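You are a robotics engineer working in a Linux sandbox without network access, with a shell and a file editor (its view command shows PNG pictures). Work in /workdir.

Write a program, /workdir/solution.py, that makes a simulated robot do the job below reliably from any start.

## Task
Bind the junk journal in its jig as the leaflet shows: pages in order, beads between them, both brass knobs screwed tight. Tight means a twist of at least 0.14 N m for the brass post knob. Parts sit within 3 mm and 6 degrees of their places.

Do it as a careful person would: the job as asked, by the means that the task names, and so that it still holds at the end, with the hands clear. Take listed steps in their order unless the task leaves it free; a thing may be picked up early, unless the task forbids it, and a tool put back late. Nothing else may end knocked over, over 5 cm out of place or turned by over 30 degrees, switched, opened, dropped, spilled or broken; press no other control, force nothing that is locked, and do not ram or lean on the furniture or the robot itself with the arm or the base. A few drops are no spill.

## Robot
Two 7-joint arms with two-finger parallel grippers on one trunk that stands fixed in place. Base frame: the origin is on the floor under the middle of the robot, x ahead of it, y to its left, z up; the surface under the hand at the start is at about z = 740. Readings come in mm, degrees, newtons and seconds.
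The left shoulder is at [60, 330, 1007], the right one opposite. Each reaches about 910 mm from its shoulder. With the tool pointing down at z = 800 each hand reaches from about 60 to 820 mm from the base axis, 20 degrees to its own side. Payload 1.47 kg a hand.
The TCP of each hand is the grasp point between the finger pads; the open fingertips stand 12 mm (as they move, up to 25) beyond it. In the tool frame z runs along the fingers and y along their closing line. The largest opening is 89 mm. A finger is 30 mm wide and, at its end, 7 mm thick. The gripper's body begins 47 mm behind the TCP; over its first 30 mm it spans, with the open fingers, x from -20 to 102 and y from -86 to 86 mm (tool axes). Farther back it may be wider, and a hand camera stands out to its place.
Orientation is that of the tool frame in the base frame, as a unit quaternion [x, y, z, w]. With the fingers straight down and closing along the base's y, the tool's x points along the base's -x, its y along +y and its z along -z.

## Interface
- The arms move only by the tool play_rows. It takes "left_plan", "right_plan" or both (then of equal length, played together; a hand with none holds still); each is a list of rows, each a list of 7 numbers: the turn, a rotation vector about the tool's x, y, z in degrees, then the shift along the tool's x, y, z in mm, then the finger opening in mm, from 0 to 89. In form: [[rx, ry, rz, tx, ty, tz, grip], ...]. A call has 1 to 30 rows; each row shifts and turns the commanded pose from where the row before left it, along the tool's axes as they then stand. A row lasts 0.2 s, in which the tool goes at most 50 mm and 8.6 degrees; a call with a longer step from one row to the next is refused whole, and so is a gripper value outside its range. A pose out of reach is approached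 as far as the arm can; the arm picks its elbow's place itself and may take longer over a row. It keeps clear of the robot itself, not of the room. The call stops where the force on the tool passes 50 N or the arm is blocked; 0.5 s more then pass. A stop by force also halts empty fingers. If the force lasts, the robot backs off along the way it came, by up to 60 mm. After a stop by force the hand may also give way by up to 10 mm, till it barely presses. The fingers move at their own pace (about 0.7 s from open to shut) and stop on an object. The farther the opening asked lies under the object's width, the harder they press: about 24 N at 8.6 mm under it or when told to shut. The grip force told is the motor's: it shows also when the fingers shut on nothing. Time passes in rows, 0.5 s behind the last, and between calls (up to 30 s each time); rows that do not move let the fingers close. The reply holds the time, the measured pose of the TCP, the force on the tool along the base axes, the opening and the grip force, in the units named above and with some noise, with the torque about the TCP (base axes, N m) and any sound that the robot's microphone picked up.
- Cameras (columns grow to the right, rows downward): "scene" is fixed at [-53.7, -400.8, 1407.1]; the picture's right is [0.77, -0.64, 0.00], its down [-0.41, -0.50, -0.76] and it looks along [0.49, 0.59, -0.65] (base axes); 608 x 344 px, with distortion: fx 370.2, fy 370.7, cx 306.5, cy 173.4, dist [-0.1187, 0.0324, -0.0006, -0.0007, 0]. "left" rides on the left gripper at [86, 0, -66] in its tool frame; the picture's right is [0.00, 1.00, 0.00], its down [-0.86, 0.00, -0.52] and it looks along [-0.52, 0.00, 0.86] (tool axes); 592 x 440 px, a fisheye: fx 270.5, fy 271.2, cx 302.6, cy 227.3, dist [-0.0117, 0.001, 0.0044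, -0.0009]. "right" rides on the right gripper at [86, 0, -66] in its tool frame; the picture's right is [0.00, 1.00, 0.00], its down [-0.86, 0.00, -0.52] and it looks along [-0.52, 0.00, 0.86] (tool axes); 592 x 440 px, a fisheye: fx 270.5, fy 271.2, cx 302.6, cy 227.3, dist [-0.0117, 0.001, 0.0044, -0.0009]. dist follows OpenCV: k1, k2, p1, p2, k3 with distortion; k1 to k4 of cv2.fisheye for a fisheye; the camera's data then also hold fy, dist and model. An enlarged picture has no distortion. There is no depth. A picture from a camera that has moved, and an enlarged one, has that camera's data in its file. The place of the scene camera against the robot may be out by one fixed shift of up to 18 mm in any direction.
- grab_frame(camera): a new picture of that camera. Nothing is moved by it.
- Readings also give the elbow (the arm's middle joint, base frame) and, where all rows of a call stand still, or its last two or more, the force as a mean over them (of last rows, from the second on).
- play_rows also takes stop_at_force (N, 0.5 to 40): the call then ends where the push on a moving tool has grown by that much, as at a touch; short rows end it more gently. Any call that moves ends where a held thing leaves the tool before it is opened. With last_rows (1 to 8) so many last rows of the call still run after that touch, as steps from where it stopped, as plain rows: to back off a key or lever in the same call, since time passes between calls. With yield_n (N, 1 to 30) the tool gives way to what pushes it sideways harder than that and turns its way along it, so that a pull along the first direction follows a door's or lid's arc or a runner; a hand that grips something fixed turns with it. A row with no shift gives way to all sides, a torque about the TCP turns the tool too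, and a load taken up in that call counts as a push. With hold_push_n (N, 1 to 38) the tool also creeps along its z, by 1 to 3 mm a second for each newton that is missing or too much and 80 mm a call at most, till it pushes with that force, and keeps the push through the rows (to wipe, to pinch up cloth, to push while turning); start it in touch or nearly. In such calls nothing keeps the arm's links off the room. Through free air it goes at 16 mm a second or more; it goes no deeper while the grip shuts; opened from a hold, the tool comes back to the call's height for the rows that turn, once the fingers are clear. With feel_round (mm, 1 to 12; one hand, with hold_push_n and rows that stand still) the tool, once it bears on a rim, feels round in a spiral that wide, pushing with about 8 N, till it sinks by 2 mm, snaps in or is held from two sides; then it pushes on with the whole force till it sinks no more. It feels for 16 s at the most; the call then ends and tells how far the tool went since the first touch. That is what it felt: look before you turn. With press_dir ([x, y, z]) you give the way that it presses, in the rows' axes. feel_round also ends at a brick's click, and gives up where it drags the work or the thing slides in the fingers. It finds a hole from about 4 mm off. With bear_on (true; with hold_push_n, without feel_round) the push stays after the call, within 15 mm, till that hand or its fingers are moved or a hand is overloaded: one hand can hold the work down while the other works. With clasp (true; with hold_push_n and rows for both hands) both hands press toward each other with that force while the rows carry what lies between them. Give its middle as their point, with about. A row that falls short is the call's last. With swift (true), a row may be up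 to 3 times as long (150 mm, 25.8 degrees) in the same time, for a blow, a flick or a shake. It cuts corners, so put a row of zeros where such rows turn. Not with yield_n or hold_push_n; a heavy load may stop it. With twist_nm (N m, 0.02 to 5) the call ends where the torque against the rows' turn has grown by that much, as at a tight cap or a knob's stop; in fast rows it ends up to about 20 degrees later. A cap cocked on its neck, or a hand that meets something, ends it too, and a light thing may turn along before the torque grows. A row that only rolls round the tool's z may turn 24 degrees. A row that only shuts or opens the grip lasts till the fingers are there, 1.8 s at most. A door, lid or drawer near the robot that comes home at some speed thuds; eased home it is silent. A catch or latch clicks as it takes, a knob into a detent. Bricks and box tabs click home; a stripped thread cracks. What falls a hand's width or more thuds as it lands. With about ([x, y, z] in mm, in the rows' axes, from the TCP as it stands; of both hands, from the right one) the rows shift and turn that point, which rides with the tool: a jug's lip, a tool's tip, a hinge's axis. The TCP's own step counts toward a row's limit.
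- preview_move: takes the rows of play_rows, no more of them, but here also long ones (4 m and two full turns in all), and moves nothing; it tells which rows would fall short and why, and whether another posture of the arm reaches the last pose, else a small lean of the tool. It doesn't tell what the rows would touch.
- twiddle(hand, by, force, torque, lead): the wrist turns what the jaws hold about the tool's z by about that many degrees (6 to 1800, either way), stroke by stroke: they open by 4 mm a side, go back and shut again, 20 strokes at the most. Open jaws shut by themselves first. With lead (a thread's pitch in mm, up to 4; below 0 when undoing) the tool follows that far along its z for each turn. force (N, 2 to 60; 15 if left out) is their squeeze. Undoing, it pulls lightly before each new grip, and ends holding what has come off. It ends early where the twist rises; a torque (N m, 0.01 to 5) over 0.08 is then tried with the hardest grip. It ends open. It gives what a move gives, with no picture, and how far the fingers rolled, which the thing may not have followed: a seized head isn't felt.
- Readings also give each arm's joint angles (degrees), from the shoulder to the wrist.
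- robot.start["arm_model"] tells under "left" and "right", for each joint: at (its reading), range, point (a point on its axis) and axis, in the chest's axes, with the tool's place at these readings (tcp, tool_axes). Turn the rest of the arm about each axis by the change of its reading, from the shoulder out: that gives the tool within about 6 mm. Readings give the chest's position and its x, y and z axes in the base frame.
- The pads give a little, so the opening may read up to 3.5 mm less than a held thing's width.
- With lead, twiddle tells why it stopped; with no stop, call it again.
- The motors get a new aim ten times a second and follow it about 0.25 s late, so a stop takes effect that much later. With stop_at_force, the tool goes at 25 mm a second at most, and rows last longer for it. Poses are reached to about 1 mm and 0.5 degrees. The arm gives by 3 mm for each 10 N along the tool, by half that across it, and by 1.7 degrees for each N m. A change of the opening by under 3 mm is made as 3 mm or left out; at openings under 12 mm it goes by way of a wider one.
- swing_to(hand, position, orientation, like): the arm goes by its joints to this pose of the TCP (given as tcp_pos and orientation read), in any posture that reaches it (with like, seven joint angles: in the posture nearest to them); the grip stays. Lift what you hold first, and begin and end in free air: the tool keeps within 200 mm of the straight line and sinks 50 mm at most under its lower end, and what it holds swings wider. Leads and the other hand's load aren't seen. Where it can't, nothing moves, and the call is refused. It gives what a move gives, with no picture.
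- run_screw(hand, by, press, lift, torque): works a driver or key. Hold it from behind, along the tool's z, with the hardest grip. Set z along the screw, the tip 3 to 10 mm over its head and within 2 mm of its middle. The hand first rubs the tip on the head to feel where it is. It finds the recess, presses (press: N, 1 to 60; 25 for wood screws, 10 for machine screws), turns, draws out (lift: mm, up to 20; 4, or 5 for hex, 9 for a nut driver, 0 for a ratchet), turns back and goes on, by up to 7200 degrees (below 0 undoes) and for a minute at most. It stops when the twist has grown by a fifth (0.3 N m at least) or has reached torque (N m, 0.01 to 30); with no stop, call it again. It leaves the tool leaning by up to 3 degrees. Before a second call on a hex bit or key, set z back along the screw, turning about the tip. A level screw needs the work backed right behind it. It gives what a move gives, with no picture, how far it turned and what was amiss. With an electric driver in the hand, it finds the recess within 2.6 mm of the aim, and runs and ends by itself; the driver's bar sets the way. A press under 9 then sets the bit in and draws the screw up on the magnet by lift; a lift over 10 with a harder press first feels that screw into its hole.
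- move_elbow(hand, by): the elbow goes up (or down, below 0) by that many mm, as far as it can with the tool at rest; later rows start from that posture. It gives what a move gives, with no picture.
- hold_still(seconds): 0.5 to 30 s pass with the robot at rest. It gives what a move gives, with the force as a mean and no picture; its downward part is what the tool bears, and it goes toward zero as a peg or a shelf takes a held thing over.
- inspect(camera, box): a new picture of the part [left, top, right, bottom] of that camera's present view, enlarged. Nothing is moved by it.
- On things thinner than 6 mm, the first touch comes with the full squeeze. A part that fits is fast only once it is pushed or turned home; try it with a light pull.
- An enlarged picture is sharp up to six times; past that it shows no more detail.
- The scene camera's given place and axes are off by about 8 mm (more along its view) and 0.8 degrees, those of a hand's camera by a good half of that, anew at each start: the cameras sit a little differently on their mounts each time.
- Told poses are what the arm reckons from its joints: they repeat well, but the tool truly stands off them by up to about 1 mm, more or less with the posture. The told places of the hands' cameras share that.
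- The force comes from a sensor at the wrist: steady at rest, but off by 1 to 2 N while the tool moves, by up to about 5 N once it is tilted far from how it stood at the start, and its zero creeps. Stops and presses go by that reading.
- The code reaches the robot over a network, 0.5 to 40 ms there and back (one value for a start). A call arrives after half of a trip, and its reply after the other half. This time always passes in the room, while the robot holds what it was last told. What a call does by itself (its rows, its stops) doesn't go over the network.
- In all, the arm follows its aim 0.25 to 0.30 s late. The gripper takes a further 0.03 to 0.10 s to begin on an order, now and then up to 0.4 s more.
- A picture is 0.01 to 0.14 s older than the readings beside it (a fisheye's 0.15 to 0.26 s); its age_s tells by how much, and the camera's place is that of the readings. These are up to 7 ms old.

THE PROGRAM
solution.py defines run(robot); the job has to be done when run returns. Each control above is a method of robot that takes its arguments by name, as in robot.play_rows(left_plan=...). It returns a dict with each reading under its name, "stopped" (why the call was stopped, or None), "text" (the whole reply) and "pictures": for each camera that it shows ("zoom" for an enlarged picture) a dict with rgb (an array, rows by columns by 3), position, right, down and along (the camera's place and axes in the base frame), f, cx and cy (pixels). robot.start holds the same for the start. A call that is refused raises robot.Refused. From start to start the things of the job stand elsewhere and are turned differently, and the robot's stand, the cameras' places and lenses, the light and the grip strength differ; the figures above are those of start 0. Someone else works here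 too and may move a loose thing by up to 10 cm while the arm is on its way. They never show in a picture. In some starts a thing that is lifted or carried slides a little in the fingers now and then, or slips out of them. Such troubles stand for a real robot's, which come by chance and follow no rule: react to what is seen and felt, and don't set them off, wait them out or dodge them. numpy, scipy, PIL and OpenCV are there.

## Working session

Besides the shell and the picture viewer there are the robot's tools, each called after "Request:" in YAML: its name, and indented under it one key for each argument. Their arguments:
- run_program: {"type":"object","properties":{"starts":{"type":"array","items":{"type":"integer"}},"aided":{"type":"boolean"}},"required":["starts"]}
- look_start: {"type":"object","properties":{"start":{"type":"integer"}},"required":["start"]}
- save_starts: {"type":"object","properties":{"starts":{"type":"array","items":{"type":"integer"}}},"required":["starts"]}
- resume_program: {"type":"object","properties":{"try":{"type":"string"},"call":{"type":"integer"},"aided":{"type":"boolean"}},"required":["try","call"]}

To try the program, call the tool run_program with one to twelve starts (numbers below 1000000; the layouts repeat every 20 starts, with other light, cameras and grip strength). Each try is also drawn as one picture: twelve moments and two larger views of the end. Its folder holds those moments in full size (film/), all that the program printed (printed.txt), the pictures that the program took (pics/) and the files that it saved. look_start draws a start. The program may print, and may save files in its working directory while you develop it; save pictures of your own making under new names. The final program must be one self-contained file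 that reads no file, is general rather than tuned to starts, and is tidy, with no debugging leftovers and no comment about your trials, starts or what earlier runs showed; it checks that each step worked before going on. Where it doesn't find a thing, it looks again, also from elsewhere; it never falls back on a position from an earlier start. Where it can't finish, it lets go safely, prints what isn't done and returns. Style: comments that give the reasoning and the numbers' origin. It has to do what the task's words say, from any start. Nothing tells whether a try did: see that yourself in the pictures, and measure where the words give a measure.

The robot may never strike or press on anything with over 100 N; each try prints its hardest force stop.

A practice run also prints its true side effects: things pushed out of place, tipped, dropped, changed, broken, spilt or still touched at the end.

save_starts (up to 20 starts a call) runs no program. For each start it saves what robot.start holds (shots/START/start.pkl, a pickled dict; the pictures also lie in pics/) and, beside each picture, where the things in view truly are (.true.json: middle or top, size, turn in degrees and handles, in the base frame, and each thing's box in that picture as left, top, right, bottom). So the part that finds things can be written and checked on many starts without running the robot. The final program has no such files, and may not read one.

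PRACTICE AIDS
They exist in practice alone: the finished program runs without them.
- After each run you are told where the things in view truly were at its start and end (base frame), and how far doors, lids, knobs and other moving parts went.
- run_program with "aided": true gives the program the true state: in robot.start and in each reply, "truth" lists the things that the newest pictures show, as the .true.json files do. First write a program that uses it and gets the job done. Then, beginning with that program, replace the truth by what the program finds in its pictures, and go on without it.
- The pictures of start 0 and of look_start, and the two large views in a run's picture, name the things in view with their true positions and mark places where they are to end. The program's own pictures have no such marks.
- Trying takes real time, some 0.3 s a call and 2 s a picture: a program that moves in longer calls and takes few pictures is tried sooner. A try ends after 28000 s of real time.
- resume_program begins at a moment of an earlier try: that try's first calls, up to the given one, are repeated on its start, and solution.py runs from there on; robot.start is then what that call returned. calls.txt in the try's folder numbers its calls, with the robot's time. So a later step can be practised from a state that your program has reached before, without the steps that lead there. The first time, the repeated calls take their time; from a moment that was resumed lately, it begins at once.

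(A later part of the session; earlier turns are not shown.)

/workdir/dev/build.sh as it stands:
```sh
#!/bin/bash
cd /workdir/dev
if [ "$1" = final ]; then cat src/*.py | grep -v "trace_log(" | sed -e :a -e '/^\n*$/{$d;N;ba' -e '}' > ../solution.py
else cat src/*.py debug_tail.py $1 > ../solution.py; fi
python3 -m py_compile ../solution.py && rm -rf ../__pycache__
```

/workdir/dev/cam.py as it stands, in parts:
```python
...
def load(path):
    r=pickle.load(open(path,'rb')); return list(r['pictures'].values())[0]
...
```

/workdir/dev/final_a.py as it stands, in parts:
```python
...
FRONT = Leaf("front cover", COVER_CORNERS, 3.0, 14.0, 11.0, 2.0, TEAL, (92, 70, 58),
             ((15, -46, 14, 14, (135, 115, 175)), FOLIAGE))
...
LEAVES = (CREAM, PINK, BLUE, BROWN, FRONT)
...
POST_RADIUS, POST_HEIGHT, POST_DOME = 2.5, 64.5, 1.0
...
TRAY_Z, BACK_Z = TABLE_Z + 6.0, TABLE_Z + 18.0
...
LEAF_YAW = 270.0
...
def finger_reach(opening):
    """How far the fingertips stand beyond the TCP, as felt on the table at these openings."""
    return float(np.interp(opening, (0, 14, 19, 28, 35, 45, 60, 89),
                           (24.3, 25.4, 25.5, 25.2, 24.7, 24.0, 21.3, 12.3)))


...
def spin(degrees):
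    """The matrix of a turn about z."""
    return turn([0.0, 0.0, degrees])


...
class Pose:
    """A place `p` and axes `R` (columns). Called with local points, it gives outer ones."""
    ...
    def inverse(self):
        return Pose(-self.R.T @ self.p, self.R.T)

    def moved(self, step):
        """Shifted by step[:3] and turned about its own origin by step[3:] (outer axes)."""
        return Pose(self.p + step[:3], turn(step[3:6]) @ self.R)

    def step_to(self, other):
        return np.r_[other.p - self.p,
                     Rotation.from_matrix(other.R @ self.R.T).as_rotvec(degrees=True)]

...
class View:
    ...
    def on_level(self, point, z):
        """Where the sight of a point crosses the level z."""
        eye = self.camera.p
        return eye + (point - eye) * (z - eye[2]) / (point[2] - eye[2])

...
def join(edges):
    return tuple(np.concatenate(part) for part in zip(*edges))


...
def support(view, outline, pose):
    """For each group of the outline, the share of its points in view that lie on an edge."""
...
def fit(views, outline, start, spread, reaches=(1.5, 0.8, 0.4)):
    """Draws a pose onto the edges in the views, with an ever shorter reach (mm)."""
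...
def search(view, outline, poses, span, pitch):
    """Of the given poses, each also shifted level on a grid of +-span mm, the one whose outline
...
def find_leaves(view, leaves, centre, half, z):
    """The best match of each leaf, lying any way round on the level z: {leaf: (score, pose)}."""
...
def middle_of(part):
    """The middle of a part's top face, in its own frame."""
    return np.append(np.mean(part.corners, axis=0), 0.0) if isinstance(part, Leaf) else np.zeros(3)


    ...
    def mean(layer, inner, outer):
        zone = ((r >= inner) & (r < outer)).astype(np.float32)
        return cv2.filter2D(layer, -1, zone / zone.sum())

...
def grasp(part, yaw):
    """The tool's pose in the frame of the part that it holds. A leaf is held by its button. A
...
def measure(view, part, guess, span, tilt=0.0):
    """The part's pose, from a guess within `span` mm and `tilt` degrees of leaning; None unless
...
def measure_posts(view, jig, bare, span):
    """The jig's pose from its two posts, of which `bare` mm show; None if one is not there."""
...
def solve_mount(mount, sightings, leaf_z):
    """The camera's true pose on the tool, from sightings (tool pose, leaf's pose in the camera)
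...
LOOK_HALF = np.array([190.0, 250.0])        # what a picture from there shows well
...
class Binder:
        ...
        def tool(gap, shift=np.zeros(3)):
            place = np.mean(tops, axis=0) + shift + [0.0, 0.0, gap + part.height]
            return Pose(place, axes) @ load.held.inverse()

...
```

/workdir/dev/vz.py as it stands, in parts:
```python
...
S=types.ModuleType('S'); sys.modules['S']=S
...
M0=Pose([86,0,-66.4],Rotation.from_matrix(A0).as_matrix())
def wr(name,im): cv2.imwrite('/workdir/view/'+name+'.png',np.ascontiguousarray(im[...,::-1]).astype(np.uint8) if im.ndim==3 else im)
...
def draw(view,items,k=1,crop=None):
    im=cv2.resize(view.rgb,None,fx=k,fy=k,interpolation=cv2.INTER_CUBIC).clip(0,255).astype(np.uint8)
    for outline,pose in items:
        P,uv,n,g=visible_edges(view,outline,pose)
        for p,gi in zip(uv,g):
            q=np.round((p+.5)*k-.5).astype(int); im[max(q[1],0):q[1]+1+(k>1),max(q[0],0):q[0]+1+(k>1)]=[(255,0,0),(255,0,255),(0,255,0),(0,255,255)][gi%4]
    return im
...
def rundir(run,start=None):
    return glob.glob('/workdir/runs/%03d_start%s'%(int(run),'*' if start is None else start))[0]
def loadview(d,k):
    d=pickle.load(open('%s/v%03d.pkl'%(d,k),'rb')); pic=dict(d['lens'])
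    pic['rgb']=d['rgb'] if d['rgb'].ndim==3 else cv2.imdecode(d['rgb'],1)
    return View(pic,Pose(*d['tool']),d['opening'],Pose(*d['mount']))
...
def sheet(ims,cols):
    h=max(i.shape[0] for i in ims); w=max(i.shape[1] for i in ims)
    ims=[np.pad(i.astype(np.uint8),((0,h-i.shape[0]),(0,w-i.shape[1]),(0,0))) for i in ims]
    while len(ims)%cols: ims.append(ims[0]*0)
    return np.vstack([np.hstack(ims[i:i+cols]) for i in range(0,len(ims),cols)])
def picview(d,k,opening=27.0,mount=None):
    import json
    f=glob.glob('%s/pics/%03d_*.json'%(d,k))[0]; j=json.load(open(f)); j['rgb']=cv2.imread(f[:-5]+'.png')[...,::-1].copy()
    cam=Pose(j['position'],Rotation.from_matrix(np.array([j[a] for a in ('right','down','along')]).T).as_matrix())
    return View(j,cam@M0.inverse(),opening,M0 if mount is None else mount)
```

View /workdir/view/a.png

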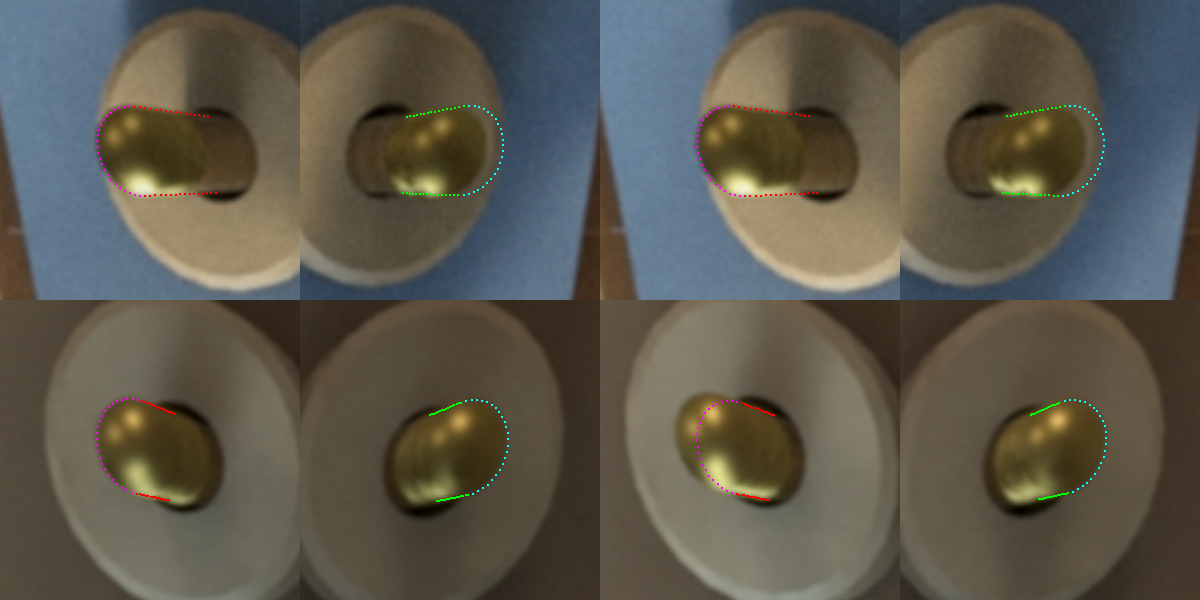

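```bash
cd /workdir/dev; cat >> vz.py <<'E'
def picmount(d):
    """The calibrated mount of a try that has no log, from its pictures."""
    import os
    if os.path.exists(d+'/mount.pkl'): return Pose(*pickle.load(open(d+'/mount.pkl','rb')))
    ks=sorted(int(f.split('/')[-1][:3]) for f in glob.glob(d+'/pics/*_zoom.png'))
    w=min(int(f.split('/')[-1][:3]) for f in glob.glob(d+'/pics/*_left.png') if '000_' not in f)
    v=picview(d,ks[0],89); c=v.on_level(v.camera([ (296-v.lens['cx'])/v.lens['f'],(296-v.lens['cy'])/v.lens['f'],1]),748)
    found=find_leaves(picview(d,w,89),LEAVES[:4],c,LOOK_HALF,748.)
    page=min(found,key=lambda l:np.linalg.norm(found[l][1](middle_of(l))-c)); pose=found[page][1]; sight=[]
    for k in ks[1:9]:
        v=picview(d,k,89); seen=S.measure(v,page,pose,14.,2.)
        if seen: pose=Pose(seen.p,spin(seen.yaw)); sight.append((v.tool,v.camera.inverse()@seen))
    m,mis=solve_mount(M0,sight,748.); print(d,page.name,mis,M0.step_to(m))
    pickle.dump((m.p,m.R),open(d+'/mount.pkl','wb')); return m
E
cat > t.py <<'E'
from vz import *
import re
for s,ks,bare,xy,yaw in ((101,(419,430,450,464,487,503,530),19.5,(524,273),-1),(103,(501,511,532,543,564,574),8.5,(476,222),-1)):
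    d=rundir(60,s); m=picmount(d)
    for k in ks:
        v=picview(d,k,27,m); ol=partial(posts_outline,bare=bare)
        jig=Pose([*xy,BACK_Z],spin(yaw))
        st=search(v,ol,[Pose(jig.p,spin(a)@jig.R) for a in range(-4,5)],4,.5)
        out=[]
        for zs in (0,1.0):
            p=fit([v],ol,st,(3,3,zs,0,0,3),(.9,.6,.4)); out+=[jig.step_to(p)[[0,1,2,5]],support(v,ol,p)]
        print(s,k,*out)
E
python3 t.py
```

```text
/workdir/runs/060_start101 pink page [0.22 0.13 0.11 0.08 0.17 0.19 0.21 0.36] [ 3.98  3.64 -6.28 -0.46 -0.14  0.05]
101 419 [ 0.85 -1.36  0.    1.06] [0.66 0.96 0.91 0.96] [ 0.84 -1.36 -0.18  1.05] [0.66 0.96 0.91 1.  ]
101 430 [ 0.95 -1.34  0.    1.05] [0.59 1.   0.97 1.  ] [ 0.94 -1.33 -0.33  1.03] [0.62 0.96 0.91 0.96]
101 450 [ 0.76 -1.5   0.    1.05] [0.66 0.96 0.94 1.  ] [ 0.75 -1.48 -0.32  1.04] [0.66 1.   0.91 1.  ]
101 464 [ 1.06 -1.57  0.    1.08] [0.62 1.   0.94 1.  ] [ 1.06 -1.55 -0.3   1.07] [0.66 0.96 0.94 1.  ]
101 487 [ 0.86 -1.37  0.    1.06] [0.59 0.96 0.97 1.  ] [ 0.85 -1.36 -0.21  1.05] [0.59 1.   1.   1.  ]
101 503 [ 1.12 -1.35  0.    1.05] [0.62 1.   0.97 1.  ] [ 1.12 -1.34 -0.3   1.04] [0.59 0.96 0.97 1.  ]
101 530 [ 0.99 -1.39  0.    1.07] [0.59 1.   0.94 1.  ] [ 0.97 -1.37 -0.42  1.06] [0.62 0.96 0.94 1.  ]
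/workdir/runs/060_start103 cream page [0.14 0.12 0.11 0.18 0.08 0.14 0.18 0.13] [-2.15  2.01 -0.09  0.25  0.14 -0.46]
103 501 [-0.73  0.16  0.    1.14] [0.91 0.92 0.66 0.96] [-0.74  0.18 -0.32  1.14] [0.91 0.92 0.69 0.96]
103 511 [-0.85  0.3   0.    1.16] [0.91 0.92 0.69 0.96] [-0.86  0.31 -0.24  1.16] [0.91 0.88 0.69 0.96]
103 532 [-0.85  0.27  0.    1.15] [0.94 0.92 0.69 0.96] [-0.86  0.28 -0.32  1.14] [0.91 0.92 0.69 0.96]
103 543 [-0.9   0.45  0.    1.16] [0.94 0.92 0.66 0.96] [-0.91  0.46 -0.14  1.15] [0.91 0.92 0.69 0.96]
103 564 [-0.69  0.31  0.    1.14] [0.91 0.92 0.69 0.96] [-0.74  0.32 -0.4   1.13] [0.91 0.92 0.69 0.96]
103 574 [-0.67  0.31  0.    1.11] [0.94 0.92 0.72 0.96] [-0.67  0.32 -0.11  1.11] [0.94 0.92 0.72 0.96]
```

```bash
cd /workdir/runs; for d in 060_*; do python3 - $d <<'E'
import sys
L=[l.split() for l in open(sys.argv[1]+'/calls.txt')]
ins=[i for i,l in enumerate(L) if l[3]=='inspect'][8]
print(sys.argv[1],' | '.join('%s %s %.1f'%(L[i][0],L[i][3][:4],float(L[i][1])-float(L[i-1][1])) for i in range(ins+1,ins+6)))
E
done
cd /workdir/dev; cat > x_a.py <<'E'

def run(robot):
    print(robot.start['left_tcp_pos'], robot.start['left_force'], robot.start['left_grip_width'], robot.start.get('stopped'), [l for l in robot.start['text'].split('\n') if 'stops so far' in l])
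E
./build.sh x_a.py
```

```text
060_start100 44 play 2.4 | 45 play 5.1 | 46 play 1.2 | 47 play 6.6 | 48 play 2.2
060_start101 39 play 2.4 | 40 play 4.7 | 41 play 1.1 | 42 play 6.8 | 43 play 2.1
060_start103 36 play 2.4 | 37 play 5.5 | 38 play 1.1 | 39 play 6.5 | 40 play 2.2
060_start105 31 play 2.4 | 32 play 4.8 | 33 play 1.2 | 34 play 6.6 | 35 play 2.2
060_start106 40 play 2.5 | 41 play 4.7 | 42 play 1.2 | 43 play 6.6 | 44 play 2.2
060_start108 31 play 2.4 | 32 play 5.3 | 33 play 1.2 | 34 play 6.6 | 35 play 2.1
060_start110 32 play 2.4 | 33 play 4.7 | 34 play 1.2 | 35 play 6.6 | 36 play 2.2
060_start112 48 move 1.3 | 49 play 2.0 | 50 move 0.9 | 51 play 4.6 | 52 play 1.2
060_start114 39 play 2.4 | 40 play 5.3 | 41 play 1.2 | 42 play 6.6 | 43 play 2.1
060_start115 47 move 1.4 | 48 play 2.0 | 49 move 0.9 | 50 play 5.4 | 51 play 1.2
060_start117 43 move 1.3 | 44 play 1.9 | 45 move 0.9 | 46 play 5.1 | 47 play 1.1
060_start119 33 play 2.4 | 34 play 4.9 | 35 play 1.1 | 36 play 6.6 | 37 play 2.1
```

Request:
resume_program:
  try: "060_start101"
  call: 40

```text
start 101: the program ran to its end; ended at 62 s after 0 calls; force stops 0; side effects: jj pink is still touched; picture: runs/061_start101/film.png
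truly, at the start (base frame, mm): spacer bead middle [370.0, 60.0, 750.0], turned -90.0 degrees; spacer bead middle [370.0, 8.0, 750.0], turned -90.0 degrees; cream journal page middle [547.0, 449.0, 751.0], turned -85.0 degrees; spacer bead middle [370.0, -44.0, 750.0], turned -90.0 degrees; spacer bead middle [370.0, -96.0, 750.0], turned -90.0 degrees; pink journal page middle [406.0, 586.0, 751.0], turned -85.0 degrees; spacer bead middle [370.0, -148.0, 750.0], turned -90.0 degrees; spacer bead middle [422.0, 60.0, 750.0], turned -90.0 degrees; blue journal page middle [533.0, 598.0, 751.0], turned -85.0 degrees; spacer bead middle [422.0, 8.0, 750.0], turned -90.0 degrees; spacer bead middle [417.0, -27.0, 750.0], turned -54.0 degrees; brown journal page middle [420.0, 437.0, 751.0], turned -85.0 degrees; spacer bead middle [422.0, -96.0, 750.0], turned -90.0 degrees; spacer bead middle [422.0, -148.0, 750.0], turned -90.0 degrees; front cover middle [535.0, 5.0, 753.0], turned -90.0 degrees; brass post knob middle [505.0, -120.0, 752.0], turned 90.0 degrees
truly, at the end (base frame, mm): spacer bead middle [370.0, 60.0, 750.0], turned -90.0 degrees; spacer bead middle [370.0, 8.0, 750.0], turned -90.0 degrees; cream journal page middle [547.0, 449.0, 751.0], turned -85.0 degrees; spacer bead middle [370.0, -44.0, 750.0], turned -90.0 degrees; spacer bead middle [370.0, -96.0, 750.0], turned -90.0 degrees; pink journal page middle [406.0, 586.0, 751.0], turned -85.0 degrees; spacer bead middle [370.0, -148.0, 750.0], turned -90.0 degrees; spacer bead middle [422.0, 60.0, 750.0], turned -90.0 degrees; blue journal page middle [533.0, 598.0, 751.0], turned -85.0 degrees; spacer bead middle [422.0, 8.0, 750.0], turned -90.0 degrees; spacer bead middle [417.0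, -27.0, 750.0], turned -54.0 degrees; brown journal page middle [420.0, 437.0, 751.0], turned -85.0 degrees; spacer bead middle [422.0, -96.0, 750.0], turned -90.0 degrees; spacer bead middle [422.0, -148.0, 750.0], turned -90.0 degrees; front cover middle [535.0, 5.0, 753.0], turned -90.0 degrees; brass post knob middle [505.0, -120.0, 752.0], turned 90.0 degrees
[409.2, 545.3, 781.6] [0.2, 0.2, -0.2] 14.1 stopped in row 21 (left hand): the force on the tool changed by as much as was asked; the commanded pose now lies on the row's line, as far along as the tool got []
```

Request:
resume_program:
  try: "060_start103"
  call: 37

```text
start 103: the program ran to its end; ended at 61 s after 0 calls; force stops 0; side effects: none; picture: runs/062_start103/film.png
truly, at the start (base frame, mm): spacer bead middle [320.0, 10.0, 750.0], turned -90.0 degrees; spacer bead middle [310.0, -33.0, 750.0], turned -95.0 degrees; cream journal page middle [486.0, 402.0, 751.0], turned -85.0 degrees; spacer bead middle [320.0, -94.0, 750.0], turned -90.0 degrees; spacer bead middle [320.0, -146.0, 750.0], turned -90.0 degrees; pink journal page middle [346.0, 541.0, 751.0], turned -85.0 degrees; spacer bead middle [320.0, -198.0, 750.0], turned -90.0 degrees; spacer bead middle [361.0, 23.0, 750.0], turned 136.0 degrees; blue journal page middle [474.0, 552.0, 751.0], turned -85.0 degrees; spacer bead middle [372.0, -42.0, 750.0], turned -90.0 degrees; spacer bead middle [372.0, -94.0, 750.0], turned -90.0 degrees; brown journal page middle [359.0, 392.0, 751.0], turned -85.0 degrees; spacer bead middle [372.0, -146.0, 750.0], turned -90.0 degrees; spacer bead middle [372.0, -198.0, 750.0], turned -90.0 degrees; front cover middle [485.0, -45.0, 753.0], turned -90.0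 degrees; brass post knob middle [455.0, -170.0, 752.0], turned 90.0 degrees
truly, at the end (base frame, mm): spacer bead middle [320.0, 10.0, 750.0], turned -90.0 degrees; spacer bead middle [310.0, -33.0, 750.0], turned -95.0 degrees; cream journal page middle [486.0, 402.0, 751.0], turned -85.0 degrees; spacer bead middle [320.0, -94.0, 750.0], turned -90.0 degrees; spacer bead middle [320.0, -146.0, 750.0], turned -90.0 degrees; pink journal page middle [346.0, 541.0, 751.0], turned -85.0 degrees; spacer bead middle [320.0, -198.0, 750.0], turned -90.0 degrees; spacer bead middle [361.0, 23.0, 750.0], turned 136.0 degrees; blue journal page middle [474.0, 552.0, 751.0], turned -85.0 degrees; spacer bead middle [372.0, -42.0, 750.0], turned -90.0 degrees; spacer bead middle [372.0, -94.0, 750.0], turned -90.0 degrees; brown journal page middle [359.0, 392.0, 751.0], turned -85.0 degrees; spacer bead middle [372.0, -146.0, 750.0], turned -90.0 degrees; spacer bead middle [372.0, -198.0, 750.0], turned -90.0 degrees; front cover middle [485.0, -45.0, 753.0], turned -90.0 degrees; brass post knob middle [455.0, -170.0, 752.0], turned 90.0 degrees
[489.0, 362.0, 781.6] [-0.4, 0.7, 0.4] 14.0 stopped in row 25 (left hand): the force on the tool changed by as much as was asked; the commanded pose now lies on the row's line, as far along as the tool got []
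```

Request:
resume_program:
  try: "060_start114"
  call: 40

```text
start 114: the program ran to its end; ended at 63 s after 0 calls; force stops 1, the hardest at 50 N; side effects: jj blue is still touched; picture: runs/063_start114/film.png
truly, at the start (base frame, mm): spacer bead middle [277.0, 36.0, 750.0], turned -103.0 degrees; spacer bead middle [269.0, -3.0, 750.0], turned -89.0 degrees; cream journal page middle [435.0, 411.0, 751.0], turned -93.0 degrees; spacer bead middle [269.0, -55.0, 750.0], turned -89.0 degrees; spacer bead middle [270.0, -107.0, 750.0], turned -89.0 degrees; pink journal page middle [315.0, 568.0, 751.0], turned -93.0 degrees; spacer bead middle [271.0, -159.0, 750.0], turned -89.0 degrees; spacer bead middle [320.0, 50.0, 750.0], turned -89.0 degrees; blue journal page middle [442.0, 561.0, 751.0], turned -93.0 degrees; spacer bead middle [321.0, -2.0, 750.0], turned -89.0 degrees; spacer bead middle [321.0, -54.0, 750.0], turned -89.0 degrees; brown journal page middle [307.0, 418.0, 751.0], turned -93.0 degrees; spacer bead middle [322.0, -106.0, 750.0], turned -89.0 degrees; spacer bead middle [323.0, -158.0, 750.0], turned -89.0 degrees; front cover middle [434.0, -4.0, 753.0], turned -89.0 degrees; brass post knob middle [423.0, -119.0, 752.0], turned -52.0 degrees
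truly, at the end (base frame, mm): spacer bead middle [277.0, 36.0, 750.0], turned -103.0 degrees; spacer bead middle [269.0, -3.0, 750.0], turned -89.0 degrees; cream journal page middle [435.0, 411.0, 751.0], turned -93.0 degrees; spacer bead middle [269.0, -55.0, 750.0], turned -89.0 degrees; spacer bead middle [270.0, -107.0, 750.0], turned -89.0 degrees; pink journal page middle [315.0, 568.0, 751.0], turned -93.0 degrees; spacer bead middle [271.0, -159.0, 750.0], turned -89.0 degrees; spacer bead middle [320.0, 50.0, 750.0], turned -89.0 degrees; blue journal page middle [442.0, 561.0, 751.0], turned -93.0 degrees; spacer bead middle [321.0, -2.0, 750.0], turned -89.0 degrees; spacer bead middle [321.0, -54.0, 750.0], turned -89.0 degrees; brown journal page middle [307.0, 418.0, 751.0], turned -93.0 degrees; spacer bead middle [322.0, -106.0, 750.0], turned -89.0 degrees; spacer bead middle [323.0, -158.0, 750.0], turned -89.0 degrees; front cover middle [434.0, -4.0, 753.0], turned -89.0 degrees; brass post knob middle [423.0, -119.0, 752.0], turned -52.0 degrees
[440.5, 521.2, 781.8] [-0.6, -0.8, 1.9] 13.6 stopped in row 25 (left hand): the force on the tool passed its limit at 50 N (the readings are from after the stop); the commanded pose is now the measured one ['stops so far: 1, the hardest at 50 N']
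```

```bash
cd /workdir/dev; cp final_a.py ../solution.py; cat > t.py <<'E'
from vz import *
import re
D=[]
for d in sorted(glob.glob('/workdir/runs/05[37]_*')):
    P={}
    for l in open(d+'/poses.txt'):
        m=re.match(r'(\d+) (\w+) (\w+) \S+ \[([^\]]*)\] \S+ (\S+) \[[^\]]*\] \[([^\]]*)\]',l); P[int(m[1])]=(m[2],m[3],np.array(m[4].split(),float),float(m[5]),eval(m[6]))
    log=open(d+'/log.txt').read()
    pz=float(re.search(r'mount (\S+)',log)[1]); page=re.search(r'calib (\w+)',log)[1]
    row={}
    for m in re.finditer(r'#(\d+) grip (\w+) page \[([^\]]*)\]',log):
        c=P[int(m[1])-1]
        if c[1]=='left' and m[2] not in row: row[m[2]]=c[2][2]-finger_reach(c[3])
    # the posts' apparent height
    dz=[]
    for m in re.finditer(r'#(\d+)\s+posts ',log):
        pass
    print(d[-7:],page,pz,{k:round(v,1) for k,v in row.items()}); D.append((pz,row[page],np.mean(list(row.values()))))
D=np.array(D); print(D.mean(0),D.std(0),np.corrcoef(D.T))
E
python3 t.py
```

```text
start20 blue 747.8 {'cream': np.float64(748.2), 'pink': np.float64(748.1), 'blue': np.float64(748.1), 'brown': np.float64(748.4)}
start21 pink 748.0 {'cream': np.float64(748.3), 'pink': np.float64(748.2), 'blue': np.float64(748.3), 'brown': np.float64(748.4)}
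start22 blue 747.4 {'cream': np.float64(748.0), 'pink': np.float64(748.0), 'blue': np.float64(747.8), 'brown': np.float64(748.1)}
start23 cream 747.6 {'cream': np.float64(747.9), 'pink': np.float64(748.0), 'blue': np.float64(747.9), 'brown': np.float64(747.9)}
start24 cream 747.9 {'cream': np.float64(748.4), 'pink': np.float64(748.2), 'blue': np.float64(748.3), 'brown': np.float64(748.3)}
start25 blue 747.6 {'cream': np.float64(748.1), 'pink': np.float64(748.0), 'blue': np.float64(748.0), 'brown': np.float64(748.0)}
start26 blue 747.5 {'cream': np.float64(748.1), 'pink': np.float64(748.1), 'blue': np.float64(748.0), 'brown': np.float64(748.1)}
start27 pink 747.6 {'cream': np.float64(748.2), 'pink': np.float64(748.3), 'blue': np.float64(748.1), 'brown': np.float64(748.2)}
start28 blue 747.8 {'cream': np.float64(747.9), 'pink': np.float64(748.2), 'blue': np.float64(748.0), 'brown': np.float64(748.0)}
start29 blue 747.9 {'cream': np.float64(748.0), 'pink': np.float64(748.2), 'blue': np.float64(748.1), 'brown': np.float64(748.1)}
start34 blue 748.0 {'cream': np.float64(748.3), 'pink': np.float64(748.3), 'blue': np.float64(748.2), 'brown': np.float64(748.2)}
start39 blue 747.0 {'cream': np.float64(747.6), 'pink': np.float64(747.7), 'blue': np.float64(747.5), 'brown': np.float64(747.8)}
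start30 blue 747.8 {'cream': np.float64(748.2), 'pink': np.float64(748.0), 'blue': np.float64(748.5), 'brown': np.float64(748.1)}
start31 blue 747.8 {'cream': np.float64(748.0), 'pink': np.float64(748.2), 'blue': np.float64(748.2), 'brown': np.float64(747.9)}
start32 blue 747.2 {'cream': np.float64(747.8), 'pink': np.float64(747.9), 'blue': np.float64(747.6), 'brown': np.float64(747.7)}
start33 blue 747.6 {'cream': np.float64(748.2), 'pink': np.float64(748.0), 'blue': np.float64(748.1), 'brown': np.float64(748.4)}
start35 cream 747.6 {'cream': np.float64(748.3), 'pink': np.float64(748.2), 'blue': np.float64(748.3), 'brown': np.float64(748.1)}
start36 pink 747.9 {'cream': np.float64(748.2), 'pink': np.float64(748.4), 'blue': np.float64(748.0), 'brown': np.float64(748.2)}
start37 blue 748.2 {'cream': np.float64(748.6), 'pink': np.float64(748.3), 'blue': np.float64(748.5), 'brown': np.float64(748.5)}
start38 blue 748.1 {'cream': np.float64(748.6), 'pink': np.float64(748.5), 'blue': np.float64(748.5), 'brown': np.float64(748.3)}
start42 blue 748.2 {'cream': np.float64(748.5), 'pink': np.float64(748.1), 'blue': np.float64(748.6), 'brown': np.float64(748.3)}
start44 cream 748.0 {'cream': np.float64(748.1), 'pink': np.float64(748.3), 'blue': np.float64(748.1), 'brown': np.float64(748.1)}
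start47 pink 747.4 {'cream': np.float64(747.7), 'pink': np.float64(747.8), 'blue': np.float64(747.7), 'brown': np.float64(747.6)}
start49 blue 747.2 {'cream': np.float64(747.6), 'pink': np.float64(747.9), 'blue': np.float64(747.8), 'brown': np.float64(747.7)}
[747.71 748.1  748.09] [0.31 0.29 0.22] [[1.   0.86 0.89]
 [0.86 1.   0.92]
 [0.89 0.92 1.  ]]
```

```bash
cd /workdir/dev; sed -i 's/def picmount(d):/def picmount(d,z=748.):/; s#/mount.pkl'"'"'#/mount%.1f.pkl'"'"'%z#g; s/solve_mount(M0,sight,748.)/solve_mount(M0,sight,z)/' vz.py; sed -i "s#d+'/mount%.1f.pkl'%z#d+('/mount%.1f.pkl'%z)#g" vz.py; cat > t_posts.py <<'E'
from vz import *
import re
def state(d,k):
    ks=[int(f[-7:-4]) for f in glob.glob(d+'/s[0-9][0-9][0-9].pkl') if int(f[-7:-4])<k]
    return pickle.load(open(d+'/s%03d.pkl'%max(ks),'rb'))
cases=[]
for d in sorted(glob.glob('/workdir/runs/05[37]_*')):
    log=open(d+'/log.txt').read(); pz=float(re.search(r'mount (\S+)',log)[1])
    for m in re.finditer(r'#(\d+)\s+posts ',log):
        k=int(m[1]); st=state(d,k); lv=st['level']
        done=[l for l in log.split('\n') if ' DONE ' in l and int(l.split()[0][1:])<k]
        lv=11.0*sum('DONE the' in l for l in done)
        cases.append((d[-7:],k,pz,loadview(d,k),Pose(*st['jig']),float(np.clip(POST_HEIGHT-lv-12,7,25))))
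for s,ks,bare,xy in ((101,(419,430,450,464,487,503,530),19.5,(524.9,271.6)),(103,(501,511,532,543,564,574),8.5,(475.2,222.3))):
    d=rundir(60,s); m=picmount(d,747.2)
    for k in ks: cases.append((str(s),k,747.2,picview(d,k,27,m),Pose([*xy,BACK_Z]),bare))
R=[]
for n,k,pz,v,jig,bare in cases:
    ol=partial(posts_outline,bare=bare)
    st=search(v,ol,[Pose(jig.p,spin(a)@jig.R) for a in np.arange(-4,4.1,1.)],4,.5)
    r=[]
    for zs,reach in ((0,(.9,.6,.4)),(1.5,(.9,.6,.4)),(1.5,(1.2,.9,.6,.4))):
        p=fit([v],ol,st,(3,3,zs,0,0,3),reach); r+=[*jig.step_to(p)[:3],support(v,ol,p).reshape(2,2).mean(1).min()]
    R.append([pz,*r])
    if min(r[3],r[7],r[11])<.6: print(n,k,pz,np.array(r))
R=np.array(R)
for i in (4,8,12): print(np.percentile(R[:,i],[0,5,25,50]))
print(R[:,7].mean(),R[:,7].std(),np.polyfit(R[:,0]-748,R[:,7],1),np.percentile(abs(R[:,5:7]-R[:,1:3]),[50,90,100],axis=0))
E
python3 t_posts.py
```

```text
/workdir/runs/060_start101 pink page [0.22 0.13 0.11 0.08 0.17 0.19 0.21 0.36] [ 3.98  3.64 -5.48 -0.46 -0.14  0.05]
/workdir/runs/060_start103 cream page [0.14 0.12 0.11 0.18 0.08 0.14 0.18 0.13] [-2.14  2.01  0.71  0.25  0.14 -0.46]
start25 395 747.6 [ 0.19 -0.47  0.    0.57  0.28 -0.46 -0.55  0.81  0.27 -0.46 -0.54  0.81]
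start39 94 747.0 [ 0.56 -0.31  0.    0.6   0.44 -0.29 -0.64  0.89  0.44 -0.29 -0.64  0.87]
start39 258 747.0 [ 0.54 -0.11  0.    0.57  0.39 -0.13 -0.71  0.84  0.39 -0.13 -0.7   0.84]
start39 336 747.0 [ 0.69  0.21  0.    0.52  0.39  0.17 -1.11  0.8   0.39  0.17 -1.11  0.81]
start32 389 747.2 [ 0.45 -0.19  0.    0.5   0.74 -0.18 -0.89  0.84  0.74 -0.18 -0.89  0.84]
start32 510 747.2 [ 1.09 -0.18  0.    0.45  0.91 -0.19 -0.72  0.84  0.91 -0.19 -0.73  0.84]
start33 284 747.6 [ 0.65 -0.53  0.    0.57  0.77 -0.51 -0.62  0.84  0.77 -0.51 -0.62  0.84]
start33 443 747.6 [ 0.65 -0.07  0.    0.55  0.44 -0.06 -0.77  0.9   0.44 -0.06 -0.77  0.9 ]
start35 369 747.6 [ 0.51 -0.14  0.    0.64  0.62 -0.13  0.27  0.59  0.61 -0.13  0.27  0.6 ]
start49 288 747.2 [ 0.77 -0.03  0.    0.56  0.96 -0.03 -0.75  0.8   0.97 -0.03 -0.76  0.8 ]
101 430 747.2 [-0.23  0.07  0.    0.38  0.05  0.07 -1.14  0.79  0.05  0.07 -1.13  0.79]
101 464 747.2 [-0.1  -0.17  0.    0.4   0.17 -0.15 -1.1   0.81  0.17 -0.15 -1.09  0.81]
101 487 747.2 [ 0.24  0.03  0.    0.59 -0.04  0.04 -1.01  0.78 -0.04  0.04 -1.01  0.78]
101 503 747.2 [-0.04  0.06  0.    0.41  0.22  0.06 -1.1   0.78  0.22  0.06 -1.09  0.78]
101 530 747.2 [-0.23  0.03  0.    0.35  0.07  0.02 -1.22  0.79  0.07  0.02 -1.22  0.79]
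103 501 747.2 [ 0.41 -0.14  0.    0.34  0.06 -0.12 -1.12  0.82  0.06 -0.12 -1.12  0.82]
103 511 747.2 [ 0.26  0.01  0.    0.36 -0.07  0.02 -1.03  0.84 -0.06  0.02 -1.03  0.82]
103 532 747.2 [ 0.3  -0.02  0.    0.34 -0.06 -0.02 -1.12  0.84 -0.06 -0.02 -1.12  0.82]
103 543 747.2 [ 0.16  0.16  0.    0.38 -0.11  0.16 -0.94  0.82 -0.11  0.16 -0.94  0.82]
103 564 747.2 [ 0.46  0.02  0.    0.34  0.06  0.02 -1.2   0.84  0.06  0.02 -1.2   0.84]
103 574 747.2 [ 0.38  0.01  0.    0.42  0.13  0.02 -0.9   0.84  0.12  0.02 -0.9   0.84]
[0.34 0.4  0.69 0.83]
[0.59 0.77 0.82 0.85]
[0.6  0.77 0.82 0.84]
-0.3435742983386138 0.3752476554103019 [ 0.85 -0.05] [[0.02 0.01]
 [0.26 0.02]
 [0.39 0.04]]
```

```bash
cd /workdir/dev; cat > t.py <<'E'
from vz import *
import json
d=rundir(60,105)
fs=sorted(glob.glob(d+'/pics/*_zoom.json')); ks=[int(f.split('/')[-1][:3]) for f in fs]
sel=[k for k in ks if 440<k<720]
print(len(sel)); ims=[]
for k in sel:
    im=cv2.imread(f'{d}/pics/{k:03d}_zoom.png')[...,::-1]
    im=cv2.resize(im,(186,186),interpolation=cv2.INTER_AREA).copy(); cv2.putText(im,f'{k}',(4,16),0,.55,(255,255,0),2); ims.append(im)
wr('a',sheet(ims,8))
sel=[k for k in ks if 720<=k<900]; ims=[]
for k in sel:
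    im=cv2.imread(f'{d}/pics/{k:03d}_zoom.png')[...,::-1]
    im=cv2.resize(im,(186,186),interpolation=cv2.INTER_AREA).copy(); cv2.putText(im,f'{k}',(4,16),0,.55,(255,255,0),2); ims.append(im)
wr('b',sheet(ims,8))
E
python3 t.py
```

```text
44
```

View /workdir/view/a.png

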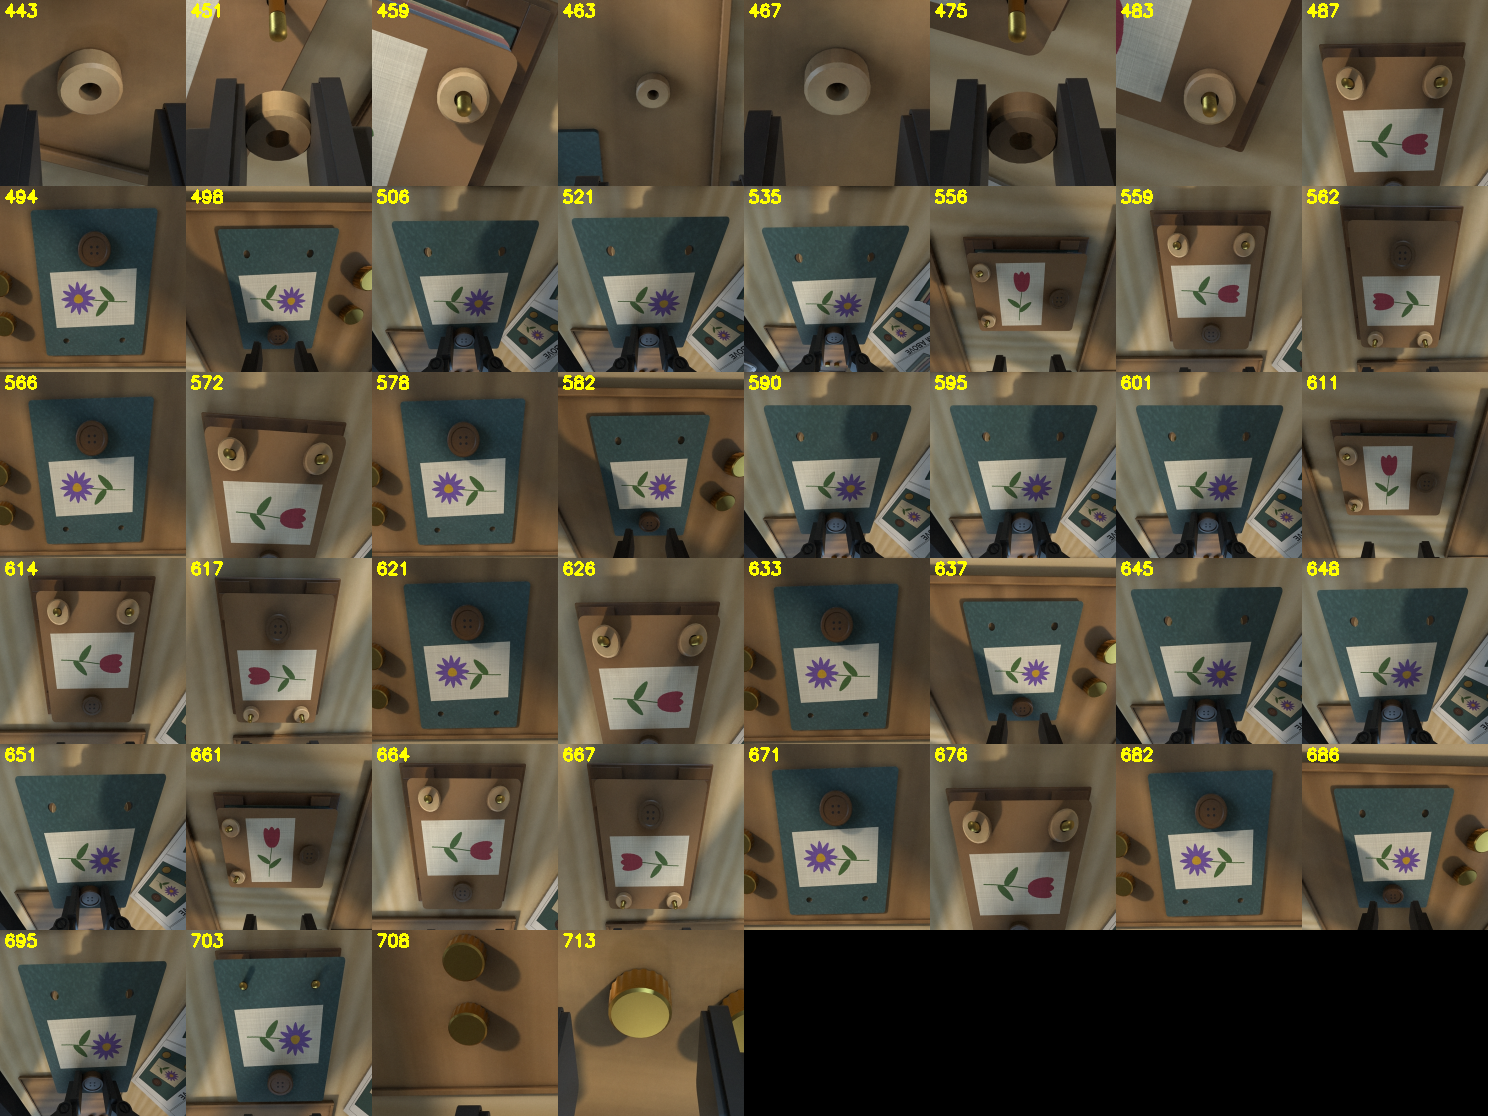

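View /workdir/view/b.png

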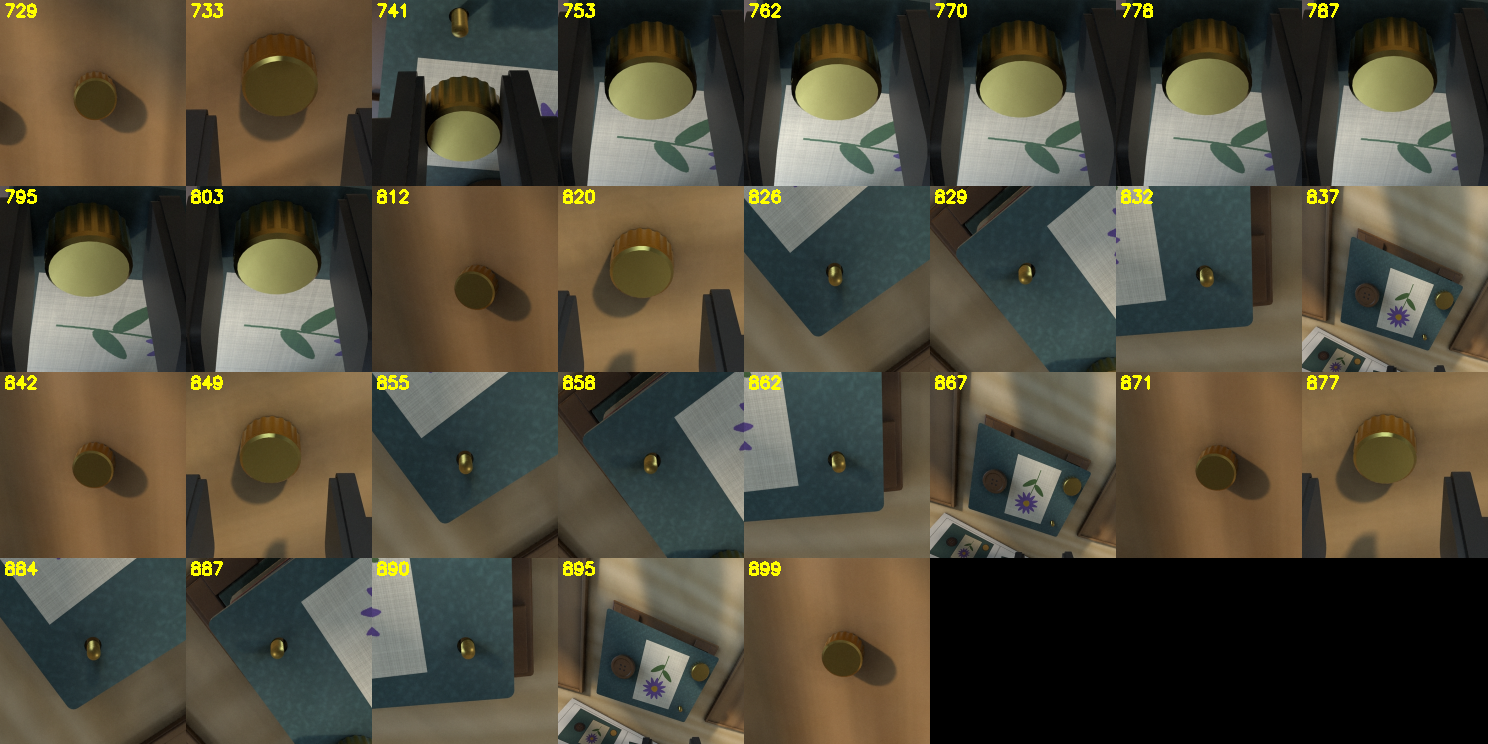

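```bash
cd /workdir/dev; cat > t.py <<'E'
from vz import *
d=rundir(60,105); m=picmount(d,747.7)
S.trace_log=lambda *a: print('   ',*a)
ims=[]
for k in (506,521,535,590,595,601,645,648,651,695):
    v=picview(d,k,27,m); guess=v.tool@grasp(FRONT,LEAF_YAW).inverse()
    ol=partial(leaf_outline,FRONT)
    st=search(v,ol,[guess.moved([0,0,0,0,0,a]) for a in range(-12,13,2)],6,.5)
    p=fit([v],ol,st,(4,4,4,3,3,4),(2,1.2,.7,.4,.4))
    print(k,v.tool.p,round(v.tool.yaw,1),'step',guess.step_to(p),support(v,ol,p),'origin',p.p,round(p.yaw,1),round(p.tilt,1))
    q=S.measure(v,FRONT,guess,4.,2.)
    if k in (506,590,645,695): ims.append(draw(v,[(ol,p)],1))
wr('a',sheet(ims,2))
for k in (487,572,626,676):
    v=picview(d,k,27,m); print(k); 
    jig=Pose([477,122,BACK_Z]); p=S.measure_posts(v,jig,8.5,6.)
E
python3 t.py
```

```text
/workdir/runs/060_start105 blue page [0.26 0.23 0.23 0.13 0.16 0.25 0.14 0.24] [ 0.05 -3.45  5.85 -0.3  -0.19  0.38]
506 [479.57  32.41 863.67] -87.1 step [ 0.33 -1.38  0.38 -0.09  0.02 -0.08] [1.   1.   0.88 1.  ] origin [475.25 122.96 838.19] 2.8 0.1
      measure front cover [ 0.33 -1.38  0.39 -0.09  0.02 -0.08] [1.   1.   0.88 1.  ]
      tint [0.37 0.55 0.23 0.57 0.23]
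521 [479.92  33.43 862.88] -87.1 step [ 0.17 -1.41  4.08  2.53 -0.14  0.02] [1.   1.   0.97 1.  ] origin [475.29 123.59 839.92] 2.9 1.9
      measure front cover [ 0.17 -1.41  4.08  2.52 -0.14  0.02] [1.   1.   0.97 1.  ]
      tint [0.36 0.56 0.24 0.57 0.23]
535 [480.05  34.56 862.83] -86.9 step [ 3.81 -1.66  0.62  0.43 -0.01 -2.37] [0.4  0.43 0.29 1.  ] origin [478.65 123.18 832.44] 0.7 2.8
      measure front cover [ 3.03 -1.3   1.82  1.14  0.11 -1.87] [0.44 0.51 0.32 1.  ]
590 [474.48  30.8  863.66] -90.2 step [ 0.48 -0.12  0.64  0.12  0.1  -0.23] [1.   1.   0.94 1.  ] origin [475.41 122.6  838.02] -0.4 0.2
      measure front cover [ 0.48 -0.13  0.64  0.12  0.1  -0.23] [1.   1.   0.94 1.  ]
      tint [0.38 0.55 0.21 0.59 0.22]
595 [474.69  30.6  863.36] -90.2 step [ 0.49 -0.13  0.56  0.07  0.12 -0.23] [1.   1.   0.94 1.  ] origin [475.63 122.39 837.64] -0.4 0.2
      measure front cover [ 0.49 -0.13  0.56  0.08  0.12 -0.23] [1.   1.   0.94 1.  ]
      tint [0.37 0.56 0.21 0.59 0.22]
601 [475.11  31.07 863.09] -90.2 step [ 0.49 -0.13  0.48  0.03  0.12 -0.24] [1. 1. 1. 1.] origin [475.87 122.73 836.84] -0.4 0.5
      measure front cover [ 0.5  -0.13  0.48  0.03  0.12 -0.24] [1. 1. 1. 1.]
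      tint [0.38 0.55 0.21 0.59 0.22]
645 [476.64  31.1  863.76] -90.1 step [-0.41  0.03 -0.33 -0.41 -0.05  0.33] [1.   1.   0.91 1.  ] origin [476.2  123.32 838.12] 0.2 0.4
      measure front cover [-0.41  0.03 -0.33 -0.42 -0.04  0.33] [1.   1.   0.91 1.  ]
      tint [0.38 0.53 0.2  0.59 0.22]
648 [475.93  30.6  864.46] -90.1 step [-0.43  0.03 -0.37 -0.44 -0.07  0.34] [1.   1.   0.94 1.  ] origin [475.48 122.82 838.78] 0.2 0.4
      measure front cover [-0.43  0.03 -0.36 -0.44 -0.07  0.34] [1.   1.   0.94 1.  ]
      tint [0.37 0.5  0.21 0.56 0.25]
651 [475.27  31.   863.1 ] -90.1 step [-0.42  0.01 -0.41 -0.45 -0.07  0.33] [1.   1.   0.91 1.  ] origin [474.96 123.01 836.69] 0.2 0.5
      measure front cover [-0.43  0.01 -0.41 -0.45 -0.07  0.33] [1.   1.   0.88 1.  ]
      tint [0.37 0.52 0.2  0.58 0.24]
695 [476.27  30.82 862.71] -90.5 step [-0.97 -0.26  0.33 -0.1  -0.08  0.68] [1.   1.   0.94 1.  ] origin [476.14 122.52 836.92] 0.2 0.3
      measure front cover [-0.97 -0.26  0.33 -0.1  -0.08  0.68] [1.   1.   0.94 1.  ]
      tint [0.36 0.55 0.23 0.58 0.23]
487
      posts [-1.65 -0.43  0.    0.    0.   -0.32] [0.91 1.   0.81 1.  ]
572
      posts [-1.6   0.    0.    0.    0.   -0.13] [0.94 1.   0.81 1.  ]
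626
      posts [-1.43  0.    0.    0.    0.   -0.14] [0.94 0.96 0.78 1.  ]
676
      posts [-1.58  0.01  0.    0.    0.   -0.14] [0.91 1.   0.81 1.  ]
```

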